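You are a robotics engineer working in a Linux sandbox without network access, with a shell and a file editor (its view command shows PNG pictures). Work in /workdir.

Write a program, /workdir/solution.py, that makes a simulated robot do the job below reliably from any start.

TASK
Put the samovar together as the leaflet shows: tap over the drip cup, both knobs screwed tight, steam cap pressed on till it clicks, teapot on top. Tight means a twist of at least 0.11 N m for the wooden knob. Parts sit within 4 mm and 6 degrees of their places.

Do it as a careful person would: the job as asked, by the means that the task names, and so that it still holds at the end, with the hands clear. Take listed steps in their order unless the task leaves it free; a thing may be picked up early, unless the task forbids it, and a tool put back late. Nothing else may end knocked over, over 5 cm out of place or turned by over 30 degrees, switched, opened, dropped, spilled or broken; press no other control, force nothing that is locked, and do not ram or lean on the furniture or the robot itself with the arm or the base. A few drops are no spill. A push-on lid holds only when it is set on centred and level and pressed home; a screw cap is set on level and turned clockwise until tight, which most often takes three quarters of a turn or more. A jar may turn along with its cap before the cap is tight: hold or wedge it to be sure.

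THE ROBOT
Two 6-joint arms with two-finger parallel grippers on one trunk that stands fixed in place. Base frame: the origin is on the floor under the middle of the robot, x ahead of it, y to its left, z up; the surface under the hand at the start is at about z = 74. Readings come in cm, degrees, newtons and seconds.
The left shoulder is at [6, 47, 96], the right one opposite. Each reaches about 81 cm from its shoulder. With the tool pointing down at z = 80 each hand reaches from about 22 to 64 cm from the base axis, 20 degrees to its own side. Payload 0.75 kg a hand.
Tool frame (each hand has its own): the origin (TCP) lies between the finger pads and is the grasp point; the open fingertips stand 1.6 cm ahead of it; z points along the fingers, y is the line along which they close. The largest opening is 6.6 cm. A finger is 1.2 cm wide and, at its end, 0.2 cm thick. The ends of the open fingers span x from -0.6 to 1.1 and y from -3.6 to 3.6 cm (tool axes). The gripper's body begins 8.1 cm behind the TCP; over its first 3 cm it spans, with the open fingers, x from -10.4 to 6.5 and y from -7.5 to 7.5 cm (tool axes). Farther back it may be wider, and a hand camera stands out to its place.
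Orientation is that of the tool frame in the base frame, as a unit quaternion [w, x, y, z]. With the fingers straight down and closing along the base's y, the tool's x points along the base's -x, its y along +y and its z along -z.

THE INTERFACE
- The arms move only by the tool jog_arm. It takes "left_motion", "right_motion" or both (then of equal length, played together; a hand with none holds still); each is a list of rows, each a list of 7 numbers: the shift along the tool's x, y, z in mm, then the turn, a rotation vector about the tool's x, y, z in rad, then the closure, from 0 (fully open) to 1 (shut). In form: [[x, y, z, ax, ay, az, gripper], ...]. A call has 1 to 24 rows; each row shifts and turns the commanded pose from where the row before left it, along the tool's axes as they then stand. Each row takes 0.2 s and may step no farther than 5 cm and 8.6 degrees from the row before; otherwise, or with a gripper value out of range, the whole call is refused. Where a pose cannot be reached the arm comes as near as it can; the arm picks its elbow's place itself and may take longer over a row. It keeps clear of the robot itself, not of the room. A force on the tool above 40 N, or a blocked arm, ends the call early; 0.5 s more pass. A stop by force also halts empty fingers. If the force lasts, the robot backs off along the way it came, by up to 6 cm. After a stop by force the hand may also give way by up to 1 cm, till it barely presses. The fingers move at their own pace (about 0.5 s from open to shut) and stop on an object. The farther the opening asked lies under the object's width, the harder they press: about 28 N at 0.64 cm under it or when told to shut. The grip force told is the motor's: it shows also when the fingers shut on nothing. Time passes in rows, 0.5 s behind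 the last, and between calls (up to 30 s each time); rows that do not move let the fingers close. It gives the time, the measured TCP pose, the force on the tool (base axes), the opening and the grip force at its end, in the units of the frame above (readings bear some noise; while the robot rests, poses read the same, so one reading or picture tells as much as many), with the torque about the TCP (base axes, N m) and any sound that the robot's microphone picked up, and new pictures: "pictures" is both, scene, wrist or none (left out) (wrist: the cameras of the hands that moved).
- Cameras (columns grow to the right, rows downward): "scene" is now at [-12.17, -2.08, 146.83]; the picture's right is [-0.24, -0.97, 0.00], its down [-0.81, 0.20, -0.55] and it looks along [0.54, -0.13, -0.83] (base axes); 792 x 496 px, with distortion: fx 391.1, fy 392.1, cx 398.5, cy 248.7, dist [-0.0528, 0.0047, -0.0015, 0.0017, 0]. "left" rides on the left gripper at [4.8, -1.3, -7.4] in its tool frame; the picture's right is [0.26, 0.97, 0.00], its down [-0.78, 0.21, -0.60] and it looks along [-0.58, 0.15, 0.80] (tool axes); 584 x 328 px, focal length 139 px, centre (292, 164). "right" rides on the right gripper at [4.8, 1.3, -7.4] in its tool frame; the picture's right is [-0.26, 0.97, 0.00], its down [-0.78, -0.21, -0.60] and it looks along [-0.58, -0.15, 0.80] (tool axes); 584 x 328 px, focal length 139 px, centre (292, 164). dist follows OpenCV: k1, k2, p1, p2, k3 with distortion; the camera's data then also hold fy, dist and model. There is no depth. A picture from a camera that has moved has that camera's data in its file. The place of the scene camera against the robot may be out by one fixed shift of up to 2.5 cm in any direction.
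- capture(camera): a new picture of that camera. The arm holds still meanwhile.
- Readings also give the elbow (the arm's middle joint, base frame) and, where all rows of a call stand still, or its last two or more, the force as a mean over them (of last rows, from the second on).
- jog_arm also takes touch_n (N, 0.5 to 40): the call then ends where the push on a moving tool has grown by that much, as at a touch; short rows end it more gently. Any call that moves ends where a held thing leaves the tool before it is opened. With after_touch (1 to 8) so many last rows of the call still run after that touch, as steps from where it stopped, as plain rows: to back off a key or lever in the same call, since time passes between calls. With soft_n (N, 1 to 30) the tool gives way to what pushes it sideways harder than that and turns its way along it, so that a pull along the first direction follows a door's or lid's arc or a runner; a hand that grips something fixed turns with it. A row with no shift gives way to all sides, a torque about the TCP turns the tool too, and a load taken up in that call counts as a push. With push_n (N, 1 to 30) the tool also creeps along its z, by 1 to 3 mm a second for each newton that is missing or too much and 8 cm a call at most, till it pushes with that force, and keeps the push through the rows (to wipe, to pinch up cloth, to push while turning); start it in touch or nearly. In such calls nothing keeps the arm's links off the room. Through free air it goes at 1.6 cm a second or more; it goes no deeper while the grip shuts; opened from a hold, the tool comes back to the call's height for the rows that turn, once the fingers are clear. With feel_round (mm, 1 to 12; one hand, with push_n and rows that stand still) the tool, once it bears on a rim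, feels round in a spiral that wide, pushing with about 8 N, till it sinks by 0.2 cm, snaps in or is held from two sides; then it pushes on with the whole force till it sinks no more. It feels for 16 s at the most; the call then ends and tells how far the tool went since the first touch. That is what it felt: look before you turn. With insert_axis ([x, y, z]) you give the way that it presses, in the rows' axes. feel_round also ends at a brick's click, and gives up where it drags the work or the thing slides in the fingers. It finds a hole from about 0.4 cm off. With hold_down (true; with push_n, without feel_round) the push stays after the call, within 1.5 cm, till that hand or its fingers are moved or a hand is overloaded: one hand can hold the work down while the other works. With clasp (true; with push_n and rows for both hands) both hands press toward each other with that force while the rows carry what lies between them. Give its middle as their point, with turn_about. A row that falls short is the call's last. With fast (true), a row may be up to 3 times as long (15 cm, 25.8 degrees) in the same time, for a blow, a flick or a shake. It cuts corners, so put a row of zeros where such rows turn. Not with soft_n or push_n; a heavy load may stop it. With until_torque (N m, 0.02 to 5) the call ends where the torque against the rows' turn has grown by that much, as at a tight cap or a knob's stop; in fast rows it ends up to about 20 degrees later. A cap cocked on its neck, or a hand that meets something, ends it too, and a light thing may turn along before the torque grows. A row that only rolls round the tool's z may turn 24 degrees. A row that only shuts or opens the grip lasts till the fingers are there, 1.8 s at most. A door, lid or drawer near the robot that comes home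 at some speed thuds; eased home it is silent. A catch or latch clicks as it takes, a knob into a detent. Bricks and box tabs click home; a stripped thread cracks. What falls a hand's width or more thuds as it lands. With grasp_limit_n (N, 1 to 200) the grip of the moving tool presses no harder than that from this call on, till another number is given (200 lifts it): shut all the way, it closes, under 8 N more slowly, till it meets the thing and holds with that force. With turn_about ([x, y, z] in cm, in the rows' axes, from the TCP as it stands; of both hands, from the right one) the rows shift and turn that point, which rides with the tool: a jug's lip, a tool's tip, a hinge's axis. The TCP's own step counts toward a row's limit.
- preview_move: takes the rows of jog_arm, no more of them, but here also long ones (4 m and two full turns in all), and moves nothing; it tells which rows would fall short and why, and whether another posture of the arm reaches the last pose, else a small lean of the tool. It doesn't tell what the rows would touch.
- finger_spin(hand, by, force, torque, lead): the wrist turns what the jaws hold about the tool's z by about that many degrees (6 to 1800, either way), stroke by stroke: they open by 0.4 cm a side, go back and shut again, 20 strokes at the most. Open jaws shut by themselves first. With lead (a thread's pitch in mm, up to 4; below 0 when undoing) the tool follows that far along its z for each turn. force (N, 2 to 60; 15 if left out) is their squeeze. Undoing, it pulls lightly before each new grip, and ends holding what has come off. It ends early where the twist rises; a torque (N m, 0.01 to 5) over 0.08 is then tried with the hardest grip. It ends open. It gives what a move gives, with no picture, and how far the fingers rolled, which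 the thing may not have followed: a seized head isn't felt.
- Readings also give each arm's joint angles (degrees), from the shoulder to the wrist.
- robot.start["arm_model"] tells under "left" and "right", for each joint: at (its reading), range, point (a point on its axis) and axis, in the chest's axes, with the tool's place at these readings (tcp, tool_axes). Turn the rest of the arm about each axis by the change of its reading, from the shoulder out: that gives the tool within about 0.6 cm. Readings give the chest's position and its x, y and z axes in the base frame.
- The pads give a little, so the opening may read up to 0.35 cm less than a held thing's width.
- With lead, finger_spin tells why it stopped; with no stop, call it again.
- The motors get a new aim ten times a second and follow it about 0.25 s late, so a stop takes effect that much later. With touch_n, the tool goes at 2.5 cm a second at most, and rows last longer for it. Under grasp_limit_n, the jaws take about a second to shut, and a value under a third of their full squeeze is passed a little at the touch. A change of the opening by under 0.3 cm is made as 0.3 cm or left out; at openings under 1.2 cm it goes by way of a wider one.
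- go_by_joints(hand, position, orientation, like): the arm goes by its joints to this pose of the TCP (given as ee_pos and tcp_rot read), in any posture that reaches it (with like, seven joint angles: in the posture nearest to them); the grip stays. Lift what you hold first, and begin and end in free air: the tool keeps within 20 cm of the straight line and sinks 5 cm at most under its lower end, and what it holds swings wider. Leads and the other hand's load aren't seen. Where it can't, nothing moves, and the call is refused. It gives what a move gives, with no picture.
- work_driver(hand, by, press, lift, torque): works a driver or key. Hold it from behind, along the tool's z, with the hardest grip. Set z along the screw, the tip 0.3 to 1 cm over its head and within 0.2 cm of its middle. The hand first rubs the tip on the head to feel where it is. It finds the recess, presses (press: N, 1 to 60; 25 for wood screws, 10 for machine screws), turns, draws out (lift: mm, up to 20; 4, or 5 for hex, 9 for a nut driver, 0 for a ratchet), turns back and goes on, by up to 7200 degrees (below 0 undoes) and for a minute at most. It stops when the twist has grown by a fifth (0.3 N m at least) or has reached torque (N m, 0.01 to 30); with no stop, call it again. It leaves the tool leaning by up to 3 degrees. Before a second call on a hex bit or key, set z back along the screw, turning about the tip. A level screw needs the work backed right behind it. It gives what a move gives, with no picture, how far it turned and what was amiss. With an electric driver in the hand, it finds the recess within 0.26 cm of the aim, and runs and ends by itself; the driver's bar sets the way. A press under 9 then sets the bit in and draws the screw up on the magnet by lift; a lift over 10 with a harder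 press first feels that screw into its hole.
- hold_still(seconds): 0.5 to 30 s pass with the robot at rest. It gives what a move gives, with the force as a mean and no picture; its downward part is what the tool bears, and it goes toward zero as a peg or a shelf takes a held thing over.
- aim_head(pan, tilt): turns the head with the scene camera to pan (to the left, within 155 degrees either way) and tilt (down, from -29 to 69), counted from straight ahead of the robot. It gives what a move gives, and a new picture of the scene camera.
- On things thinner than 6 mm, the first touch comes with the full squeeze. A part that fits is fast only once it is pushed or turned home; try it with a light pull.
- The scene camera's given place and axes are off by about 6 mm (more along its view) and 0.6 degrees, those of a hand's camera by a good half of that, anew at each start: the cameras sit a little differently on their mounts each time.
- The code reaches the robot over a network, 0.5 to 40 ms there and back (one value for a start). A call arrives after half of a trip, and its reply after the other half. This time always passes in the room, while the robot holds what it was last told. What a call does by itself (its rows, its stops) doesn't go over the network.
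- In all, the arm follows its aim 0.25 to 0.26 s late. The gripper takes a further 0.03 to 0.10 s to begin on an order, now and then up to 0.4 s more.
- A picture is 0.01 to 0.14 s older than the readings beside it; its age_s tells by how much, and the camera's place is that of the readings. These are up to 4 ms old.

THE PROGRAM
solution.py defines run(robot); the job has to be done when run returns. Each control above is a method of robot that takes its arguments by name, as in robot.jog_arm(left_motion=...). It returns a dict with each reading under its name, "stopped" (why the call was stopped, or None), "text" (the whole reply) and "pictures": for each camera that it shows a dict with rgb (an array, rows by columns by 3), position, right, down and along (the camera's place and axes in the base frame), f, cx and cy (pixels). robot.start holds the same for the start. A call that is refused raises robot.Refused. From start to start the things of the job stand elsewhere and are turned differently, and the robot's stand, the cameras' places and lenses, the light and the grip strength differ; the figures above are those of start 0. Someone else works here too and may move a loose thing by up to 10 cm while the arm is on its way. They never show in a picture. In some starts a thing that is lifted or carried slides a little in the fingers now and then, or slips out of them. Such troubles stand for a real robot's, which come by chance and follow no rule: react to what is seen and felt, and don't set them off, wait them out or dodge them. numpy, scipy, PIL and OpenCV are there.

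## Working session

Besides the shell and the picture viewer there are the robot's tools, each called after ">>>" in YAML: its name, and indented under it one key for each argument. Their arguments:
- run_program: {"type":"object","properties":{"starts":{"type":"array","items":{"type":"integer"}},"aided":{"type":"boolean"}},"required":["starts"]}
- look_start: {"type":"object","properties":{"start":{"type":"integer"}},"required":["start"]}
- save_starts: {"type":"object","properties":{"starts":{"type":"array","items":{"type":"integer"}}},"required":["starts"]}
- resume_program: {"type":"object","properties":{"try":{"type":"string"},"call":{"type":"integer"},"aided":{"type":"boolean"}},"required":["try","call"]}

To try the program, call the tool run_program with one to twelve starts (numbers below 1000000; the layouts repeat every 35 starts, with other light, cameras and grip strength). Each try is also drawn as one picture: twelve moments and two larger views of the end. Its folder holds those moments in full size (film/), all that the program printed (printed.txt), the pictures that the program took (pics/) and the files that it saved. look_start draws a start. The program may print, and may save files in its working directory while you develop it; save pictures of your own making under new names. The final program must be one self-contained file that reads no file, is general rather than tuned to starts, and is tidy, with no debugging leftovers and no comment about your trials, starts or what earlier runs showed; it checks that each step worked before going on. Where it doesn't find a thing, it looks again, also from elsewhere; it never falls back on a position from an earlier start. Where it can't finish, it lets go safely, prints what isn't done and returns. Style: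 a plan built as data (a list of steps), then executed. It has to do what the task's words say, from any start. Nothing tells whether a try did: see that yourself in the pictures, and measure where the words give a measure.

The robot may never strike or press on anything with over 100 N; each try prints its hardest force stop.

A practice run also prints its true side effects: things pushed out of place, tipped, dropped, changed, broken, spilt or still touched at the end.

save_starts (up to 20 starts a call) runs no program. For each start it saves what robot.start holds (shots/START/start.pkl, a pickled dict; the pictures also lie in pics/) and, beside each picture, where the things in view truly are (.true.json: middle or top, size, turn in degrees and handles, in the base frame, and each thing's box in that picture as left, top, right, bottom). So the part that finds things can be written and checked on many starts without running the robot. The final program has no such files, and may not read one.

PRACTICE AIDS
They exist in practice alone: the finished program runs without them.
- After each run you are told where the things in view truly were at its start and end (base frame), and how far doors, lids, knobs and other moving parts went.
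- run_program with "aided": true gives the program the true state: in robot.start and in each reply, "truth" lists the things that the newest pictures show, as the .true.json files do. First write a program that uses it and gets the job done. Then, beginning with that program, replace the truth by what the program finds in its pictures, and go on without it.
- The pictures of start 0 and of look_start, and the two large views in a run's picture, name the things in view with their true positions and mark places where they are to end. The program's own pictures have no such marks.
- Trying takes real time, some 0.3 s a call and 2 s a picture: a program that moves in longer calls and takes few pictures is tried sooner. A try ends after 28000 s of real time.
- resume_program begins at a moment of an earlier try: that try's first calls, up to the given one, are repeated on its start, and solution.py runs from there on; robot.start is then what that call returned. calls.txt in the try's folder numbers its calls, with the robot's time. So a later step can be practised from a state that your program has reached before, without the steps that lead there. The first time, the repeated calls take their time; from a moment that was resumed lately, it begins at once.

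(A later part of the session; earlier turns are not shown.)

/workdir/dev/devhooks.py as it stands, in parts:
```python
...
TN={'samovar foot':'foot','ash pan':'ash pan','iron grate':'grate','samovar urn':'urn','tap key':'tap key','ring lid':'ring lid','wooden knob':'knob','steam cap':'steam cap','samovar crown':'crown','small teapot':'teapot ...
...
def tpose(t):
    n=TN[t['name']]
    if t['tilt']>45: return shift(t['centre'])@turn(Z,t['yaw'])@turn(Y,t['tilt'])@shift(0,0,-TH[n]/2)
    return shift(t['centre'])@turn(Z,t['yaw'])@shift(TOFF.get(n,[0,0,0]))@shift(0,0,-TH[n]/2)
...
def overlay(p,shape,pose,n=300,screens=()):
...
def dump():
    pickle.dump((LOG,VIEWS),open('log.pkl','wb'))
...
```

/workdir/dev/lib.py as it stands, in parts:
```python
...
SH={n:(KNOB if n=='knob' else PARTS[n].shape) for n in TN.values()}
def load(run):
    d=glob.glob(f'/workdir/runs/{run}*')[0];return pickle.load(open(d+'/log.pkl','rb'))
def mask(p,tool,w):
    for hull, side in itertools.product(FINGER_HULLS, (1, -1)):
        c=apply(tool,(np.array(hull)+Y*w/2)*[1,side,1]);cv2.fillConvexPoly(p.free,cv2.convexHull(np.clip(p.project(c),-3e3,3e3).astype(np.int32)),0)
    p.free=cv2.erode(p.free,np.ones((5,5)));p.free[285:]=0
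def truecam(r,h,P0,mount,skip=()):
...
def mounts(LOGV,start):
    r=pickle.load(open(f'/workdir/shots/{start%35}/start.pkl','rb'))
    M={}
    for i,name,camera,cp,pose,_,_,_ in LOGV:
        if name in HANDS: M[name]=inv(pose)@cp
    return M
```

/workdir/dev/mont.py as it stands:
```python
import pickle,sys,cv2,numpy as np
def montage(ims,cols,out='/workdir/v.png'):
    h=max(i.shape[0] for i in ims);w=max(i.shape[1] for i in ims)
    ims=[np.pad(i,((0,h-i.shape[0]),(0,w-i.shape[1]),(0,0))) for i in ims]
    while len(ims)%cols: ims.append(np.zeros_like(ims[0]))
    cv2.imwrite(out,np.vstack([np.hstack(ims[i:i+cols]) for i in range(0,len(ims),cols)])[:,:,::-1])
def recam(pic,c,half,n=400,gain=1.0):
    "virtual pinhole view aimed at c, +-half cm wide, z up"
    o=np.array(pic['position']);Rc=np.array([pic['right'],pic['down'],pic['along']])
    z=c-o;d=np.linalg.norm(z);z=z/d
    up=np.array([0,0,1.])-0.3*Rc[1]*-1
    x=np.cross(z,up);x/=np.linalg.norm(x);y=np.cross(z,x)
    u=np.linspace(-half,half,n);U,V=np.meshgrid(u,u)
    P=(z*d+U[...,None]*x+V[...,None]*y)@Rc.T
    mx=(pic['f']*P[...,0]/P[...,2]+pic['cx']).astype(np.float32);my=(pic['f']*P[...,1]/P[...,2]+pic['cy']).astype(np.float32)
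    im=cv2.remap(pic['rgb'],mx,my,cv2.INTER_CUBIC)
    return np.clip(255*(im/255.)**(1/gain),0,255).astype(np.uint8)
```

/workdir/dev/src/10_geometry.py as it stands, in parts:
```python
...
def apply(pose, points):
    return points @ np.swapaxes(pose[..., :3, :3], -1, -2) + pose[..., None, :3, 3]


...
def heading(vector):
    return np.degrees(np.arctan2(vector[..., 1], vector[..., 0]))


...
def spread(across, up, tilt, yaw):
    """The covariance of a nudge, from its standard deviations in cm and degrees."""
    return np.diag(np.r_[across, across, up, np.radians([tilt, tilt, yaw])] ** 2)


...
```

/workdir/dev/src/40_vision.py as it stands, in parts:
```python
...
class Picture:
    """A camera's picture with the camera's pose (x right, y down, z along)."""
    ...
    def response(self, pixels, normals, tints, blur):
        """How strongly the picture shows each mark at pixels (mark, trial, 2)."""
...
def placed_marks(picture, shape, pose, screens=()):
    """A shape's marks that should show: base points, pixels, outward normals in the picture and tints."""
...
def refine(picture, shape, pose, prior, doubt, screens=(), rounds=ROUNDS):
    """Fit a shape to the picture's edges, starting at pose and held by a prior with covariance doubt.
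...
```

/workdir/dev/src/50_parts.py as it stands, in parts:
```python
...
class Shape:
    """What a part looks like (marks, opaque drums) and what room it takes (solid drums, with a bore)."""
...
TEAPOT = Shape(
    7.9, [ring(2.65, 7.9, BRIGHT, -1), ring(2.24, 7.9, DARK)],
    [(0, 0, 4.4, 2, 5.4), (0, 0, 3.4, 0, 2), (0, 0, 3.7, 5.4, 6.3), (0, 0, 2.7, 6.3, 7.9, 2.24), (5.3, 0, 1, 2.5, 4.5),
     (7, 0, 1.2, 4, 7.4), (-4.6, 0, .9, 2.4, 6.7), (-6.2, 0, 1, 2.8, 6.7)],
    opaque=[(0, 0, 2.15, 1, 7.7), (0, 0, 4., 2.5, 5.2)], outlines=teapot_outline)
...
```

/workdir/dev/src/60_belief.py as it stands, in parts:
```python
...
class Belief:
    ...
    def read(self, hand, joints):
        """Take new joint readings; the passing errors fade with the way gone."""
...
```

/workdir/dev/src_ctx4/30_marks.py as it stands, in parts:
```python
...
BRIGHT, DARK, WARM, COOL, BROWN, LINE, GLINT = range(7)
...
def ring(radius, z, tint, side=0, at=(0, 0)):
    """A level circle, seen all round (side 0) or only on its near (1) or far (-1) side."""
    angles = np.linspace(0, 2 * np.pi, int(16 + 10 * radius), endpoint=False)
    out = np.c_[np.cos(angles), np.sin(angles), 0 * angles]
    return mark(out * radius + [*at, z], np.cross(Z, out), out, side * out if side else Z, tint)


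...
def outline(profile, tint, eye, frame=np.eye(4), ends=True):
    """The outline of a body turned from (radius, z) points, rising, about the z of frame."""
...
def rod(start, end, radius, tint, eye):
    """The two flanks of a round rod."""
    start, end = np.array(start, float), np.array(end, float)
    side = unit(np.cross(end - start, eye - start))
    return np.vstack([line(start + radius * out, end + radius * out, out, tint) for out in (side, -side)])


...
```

View /workdir/v.png

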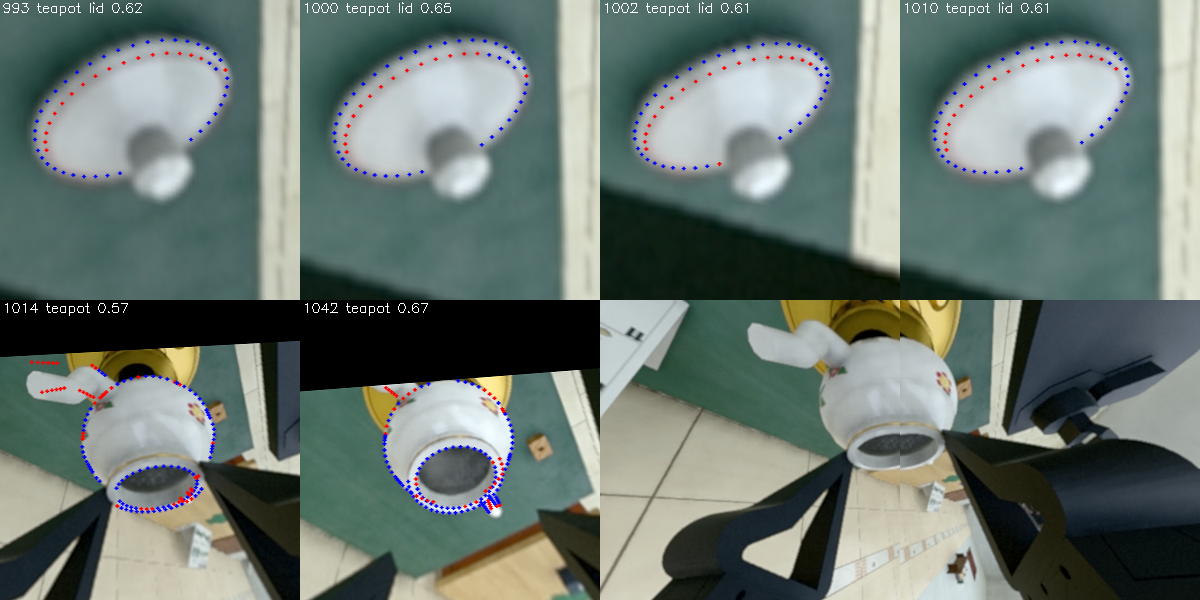

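```bash
cd /workdir/dev; cat > g3.py <<'E'
exec(open('lib.py').read())
import os
if not os.path.exists('tea.pkl'):
    D=[]
    for w in pickle.load(open('wrist.pkl','rb')):
        w=dict(zip('n,h,rgb,pose,free,focal,centre,truth,q'.split(','),w))
        p=Picture({'rgb':w['rgb'],'f':w['focal'][0],'cx':w['centre'][0],'cy':w['centre'][1]},w['pose']);p.free=w['free']
        D+=[(p,t,w['truth']) for t in w['truth'] if t['name']=='small teapot' and norm(t['centre']-p.pose[:3,3])<38]
    for run in ('021','018','019'):
      L,V=load(run);M=mounts(V,0)
      for i,name,camera,cp,pose,_,_,_ in V:
        r=L[i-1][2];h=camera.split()[0]
        if name=='teapot' and norm(pose[:3,3]-cp[:3,3])<27 and pose[2,3]<75:
            c=truecam(r,h,cp,M[h],('teapot',));t=[t for t in r['truth'] if t['name']=='small teapot']
            if c and t and c[1]>.55 and c[2]>250:
                p=Picture(r['pictures'][h],c[0]);mask(p,c[0]@inv(M[h]),r[h+'_width']);D.append((p,t[0],r['truth']))
    for p,_,_ in D: p.blurred={}
    pickle.dump(D,open('tea.pkl','wb'))
D=pickle.load(open('tea.pkl','rb'));ims=[]
for p,t,T in D:
    g=tpose(t);sc=[(SH[TN[u['name']]],tpose(u)) for u in T if u['name'] in TN and u is not t and u['name']!='small teapot']
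    f,_,sh,n=refine(p,TEAPOT,g,g,spread(.5,.01,.1,3),sc)
    e=inv(g)@f;eye=apply(inv(g),p.pose[None,:3,3])[0]
    if n>90:
        print(f'eye {eye.round(0)} n{n} sh{sh:.2f} off {e[:2,3]} yaw {heading(e[:3,0]):.1f}');ims.append((norm(eye),overlay(p,TEAPOT,f,300,sc)))
ims=[im for _,im in sorted(ims,key=lambda a:a[0])][:12];montage(ims,4)
E
python3 g3.py
```

```text
eye [ -6. -17.  32.] n186 sh0.41 off [ 0.01 -0.02] yaw 1.3
eye [-7. -2. 33.] n175 sh0.59 off [0.02 0.01] yaw 0.0
eye [-4. -9. 33.] n172 sh0.46 off [ 0.01 -0.  ] yaw 0.0
eye [-15.  12.  32.] n184 sh0.40 off [-0.07 -0.03] yaw 0.7
eye [-9. -6. 33.] n173 sh0.47 off [0.02 0.  ] yaw 0.1
eye [-19.  -5.  32.] n152 sh0.40 off [-0.43  0.03] yaw 0.2
eye [ 1. -9. 33.] n173 sh0.44 off [-0.01  0.  ] yaw 0.4
eye [-20.   1.  32.] n179 sh0.50 off [-0.01 -0.03] yaw -0.1
eye [ 0.  5. 33.] n139 sh0.51 off [0.3  0.03] yaw -0.6
eye [13.  2. 34.] n180 sh0.45 off [-0.03 -0.01] yaw -0.3
eye [ 4. -2. 32.] n180 sh0.45 off [ 0.22 -0.12] yaw -0.6
eye [-17.  -9.  32.] n184 sh0.41 off [-0.01  0.  ] yaw -0.1
```

View /workdir/v.png

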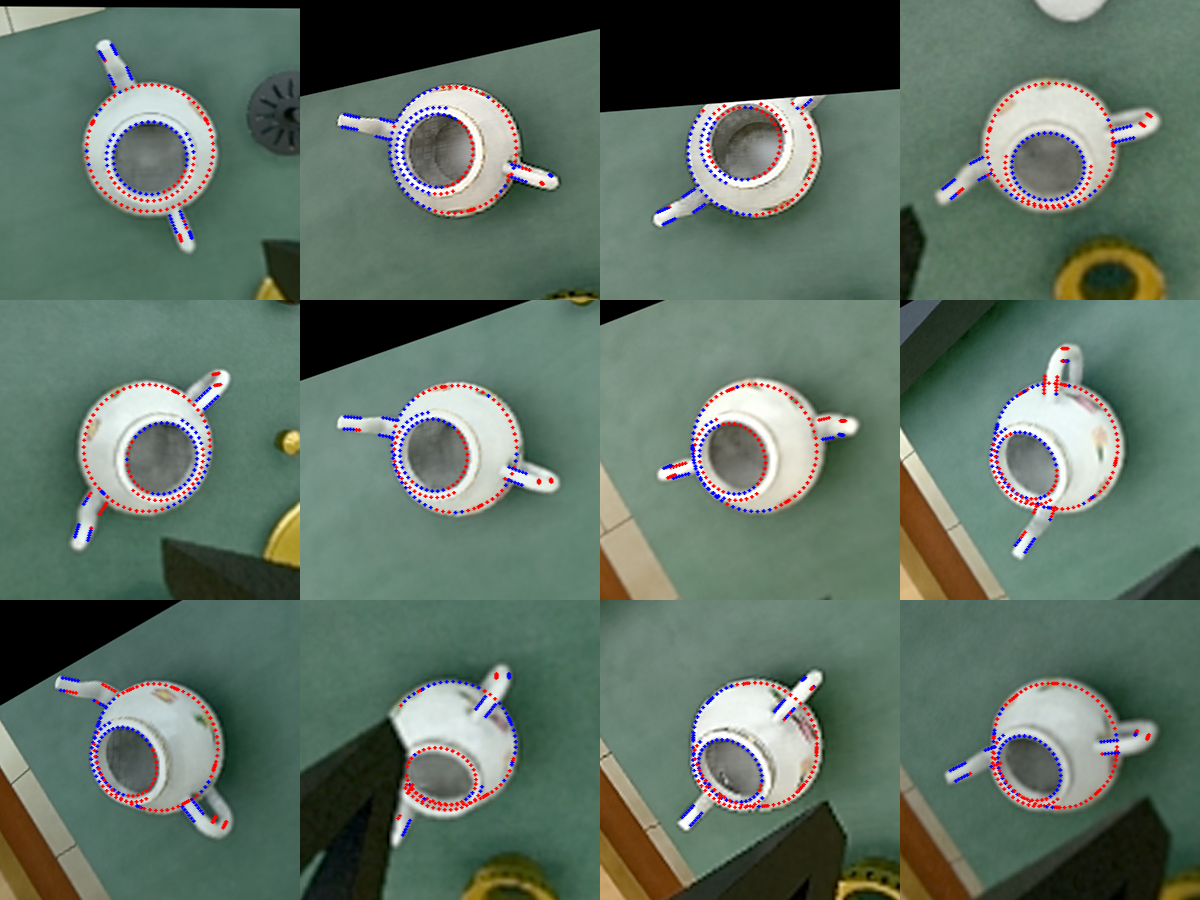

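```bash
cd /workdir/dev; cat > g4.py <<'E'
exec(open('lib.py').read())
D=pickle.load(open('tea.pkl','rb'));S=[]
for p,t,T in D:
    S.append([p,tpose(t),spread(.5,.03,.2,3),[(SH[TN[u['name']]],tpose(u)) for u in T if u['name'] in TN and u['name']!='small teapot'],tpose(t)])
S=[s for s in S if len(placed_marks(s[0],TEAPOT,s[1],s[3])[0])>90]
L,V=load('021');M=mounts(V,0)
for i,name,camera,cp,pose,others,_,_ in V:
    if name=='teapot' and i in (993,1000,1002,1010,1014,1042,1052,1057,1061):
        r=L[i-1][2];h=camera.split()[0];p=Picture(r['pictures'][h],cp);mask(p,cp@inv(M[h]),r[h+'_width'])
        S.append([p,pose,spread(.8,.8,1,3),[],pose])
print(len(S))
P0=dict(r1=3.3,r2=4.3,r3=4.7,r4=4.55,r5=3.9,r6=2.8,z6=7.,ro=2.65,zo=7.9,ri=2.1,zi=7.9,ax=4.9,az=3.6,bx=6.,bz=4.4,ar=.65,cx=6.6,cz=5.6,dx=7.4,dz=7.2,cr=.45,ex=4.6,ez=6.,fx=5.9,fz=6.3,er=.42,gx=6.9,gz=4.2,hx=7.1,hz=5.4)
def make(P):
    g=type('o',(),P)
    body=[(2.6,.3),(g.r1,1.2),(g.r2,2.4),(g.r3,3.7),(g.r4,5),(g.r5,6.1),(g.r6,g.z6)]
    rods=[((g.ax,g.az),(g.bx,g.bz),g.ar),((g.cx,g.cz),(g.dx,g.dz),g.cr),((-g.ex,g.ez),(-g.fx,g.fz),g.er),((-g.gx,g.gz),(-g.hx,g.hz),g.er)]
    return Shape(7.9,[ring(g.ro,g.zo,BRIGHT,-1),ring(g.ri,g.zi,DARK)],TEAPOT.solid,[(0,0,2.0,1,7.6),(0,0,4.2,2.6,5.2)],lambda eye:[outline(body,BRIGHT,eye,ends=False)]+[rod([a[0],0,a[1]],[b[0],0,b[1]],r,BRIGHT,eye) for a,b,r in rods])
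def score(P,blur):
    sh=make(P);o=0
    for p,g,_,sc,_ in S:
        _,px,nr,ti=placed_marks(p,sh,g,sc);o+=np.tanh(p.response(px[:,None],nr,ti,blur)/35).mean()
    return o/len(S)
P=dict(P0)
for it,(step,blur) in enumerate(((.15,1.5),(.15,1.5),(.1,1.),(.1,1.),(.06,.7),(.05,.7),(.03,.7))):
    sh=make(P);shs=[]
    for s in S:
        s[1],_,a,_=refine(s[0],sh,s[1],s[4],s[2],s[3]);shs.append(a)
    best=score(P,blur)
    for k in P:
        for sg in (1,-1):
            for _ in range(3):
                Q={**P,k:P[k]+sg*step}
                if abs(Q[k]-P0[k])>.7: break
                v=score(Q,blur)
                if v>best+2e-4: best,P=v,Q
                else: break
    print(it,round(best,3),np.array(shs),flush=True)
print({k:round(v,2) for k,v in P.items()})
print(np.array([(inv(s[4])@s[1])[:3,3] for s in S]).T)
sh=make(P);montage([overlay(s[0],sh,s[1],300,s[3]) for s in S[:12:3]+S[12:20]],4)
E
time python3 g4.py | tail -8
```

```text
3 0.817 [0.66 0.67 0.72 0.69 0.7  0.63 0.68 0.77 0.69 0.7  0.73 0.72 0.62 0.65 0.62 0.59 0.56 0.63]
4 0.828 [0.66 0.67 0.72 0.72 0.7  0.65 0.69 0.76 0.69 0.7  0.73 0.76 0.62 0.64 0.62 0.57 0.55 0.64]
5 0.837 [0.75 0.71 0.74 0.74 0.77 0.64 0.77 0.81 0.83 0.73 0.84 0.74 0.74 0.77 0.71 0.6  0.62 0.71]
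6 0.844 [0.76 0.71 0.75 0.73 0.77 0.64 0.77 0.8  0.83 0.73 0.84 0.74 0.77 0.8  0.75 0.66 0.62 0.74]
{'r1': 3.3, 'r2': 4.08, 'r3': 4.63, 'r4': 4.46, 'r5': 3.8, 'r6': 3.3, 'z6': 7.09, 'ro': 2.76, 'zo': 7.99, 'ri': 2.31, 'zi': 7.9, 'ax': 4.6, 'az': 3.65, 'bx': 6.0, 'bz': 4.4, 'ar': 0.7, 'cx': 6.44, 'cz': 5.81, 'dx': 7.2, 'dz': 7.5, 'cr': 0.4, 'ex': 5.15, 'ez': 6.48, 'fx': 6.35, 'fz': 6.2, 'er': 0.42, 'gx': 6.9, 'gz': 4.77, 'hx': 7.0, 'hz': 5.55}
[[-0.12 -0.07  0.02  0.01 -0.1   0.06  0.06 -0.03  0.12  0.18  0.12 -0.03  0.11 -0.25 -0.3  -0.26 -0.27 -0.27]
 [-0.08  0.02 -0.02  0.09 -0.02  0.06 -0.05  0.04  0.1   0.05 -0.11  0.05  0.02  0.13  0.13  0.13  0.13  0.1 ]
 [ 0.   -0.01  0.    0.    0.    0.    0.01  0.    0.    0.    0.01  0.   -0.07 -0.36 -0.3  -0.23 -0.23 -0.41]]
real	0m30.052s
user	0m29.251s
sys	0m0.247s
```

View /workdir/v.png

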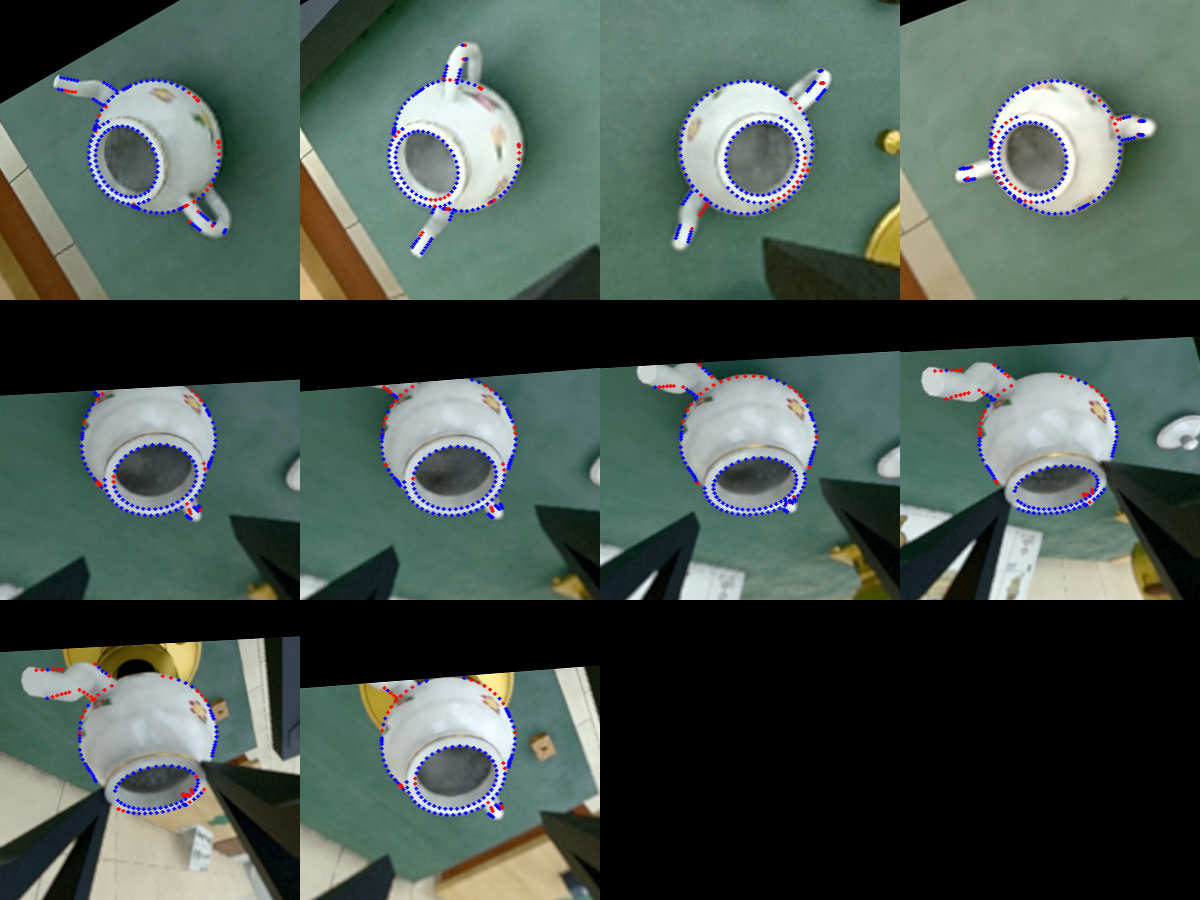

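```bash
cd /workdir/dev; python3 - <<'E'
s=open('g4.py').read()
s=s.replace("P0=dict(r1=3.3,r2=4.3,r3=4.7,r4=4.55,r5=3.9,r6=2.8,z6=7.,ro=2.65,zo=7.9,ri=2.1,zi=7.9,ax=4.9,az=3.6,bx=6.,bz=4.4,ar=.65,cx=6.6,cz=5.6,dx=7.4,dz=7.2,cr=.45,ex=4.6,ez=6.,fx=5.9,fz=6.3,er=.42,gx=6.9,gz=4.2,hx=7.1,hz=5.4)",
"P0=dict(r0=2.8,r1=3.5,r2=4.25,r3=4.63,r4=4.46,r5=3.8,r6=3.2,z6=6.8,ro=2.72,zo=7.9,ri=2.25,zi=7.9,rf=2.2,zf=7.3,rg=2.75,zg=7.2,ax=4.9,az=3.7,bx=6.,bz=4.4,ar=.7,cx=6.44,cz=5.8,dx=7.2,dz=7.5,cr=.45,ex=5.15,ez=6.48,fx=6.35,fz=6.2,er=.42,gx=6.9,gz=4.77,hx=7.,hz=5.55)")
s=s.replace("[(2.6,.3),","[(g.r0,.3),").replace("ring(g.ri,g.zi,DARK)]","ring(g.ri,g.zi,DARK,1),ring(g.rf,g.zf,DARK,-1),ring(g.rg,g.zg,LINE,1)]").replace("(0,0,2.0,1,7.6)","(0,0,1.9,1,6.)")
s=s.replace("if abs(Q[k]-P0[k])>.7: break","if abs(Q[k]-P0[k])>(.08 if k in ('zo','zi') else .7): break")
open('g4.py','w').write(s)
E
python3 g4.py | tail -5
```

```text
6 0.804 [0.77 0.68 0.73 0.8  0.77 0.77 0.73 0.83 0.74 0.78 0.78 0.77 0.7  0.67 0.6  0.53 0.54 0.66]
{'r0': 2.8, 'r1': 3.8, 'r2': 4.25, 'r3': 4.63, 'r4': 4.46, 'r5': 3.92, 'r6': 3.44, 'z6': 6.8, 'ro': 2.78, 'zo': 7.96, 'ri': 2.25, 'zi': 7.87, 'rf': 2.35, 'zf': 6.85, 'rg': 2.77, 'zg': 7.35, 'ax': 4.9, 'az': 3.7, 'bx': 5.7, 'bz': 4.4, 'ar': 0.7, 'cx': 6.04, 'cz': 5.86, 'dx': 7.26, 'dz': 7.5, 'cr': 0.45, 'ex': 5.15, 'ez': 6.53, 'fx': 6.35, 'fz': 6.25, 'er': 0.42, 'gx': 6.9, 'gz': 5.43, 'hx': 7.3, 'hz': 5.8}
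[[-0.14 -0.14  0.03  0.   -0.13  0.01  0.08 -0.04  0.12  0.22  0.11 -0.05  0.03 -0.32 -0.32 -0.31 -0.34 -0.33]
 [-0.1   0.01 -0.01  0.12 -0.03  0.04 -0.06  0.06  0.09  0.05 -0.11  0.05  0.08  0.16  0.14  0.15  0.14  0.17]
 [ 0.   -0.01  0.01  0.01  0.    0.    0.   -0.    0.    0.    0.    0.   -0.16 -0.47 -0.37 -0.28 -0.33 -0.5 ]]
```

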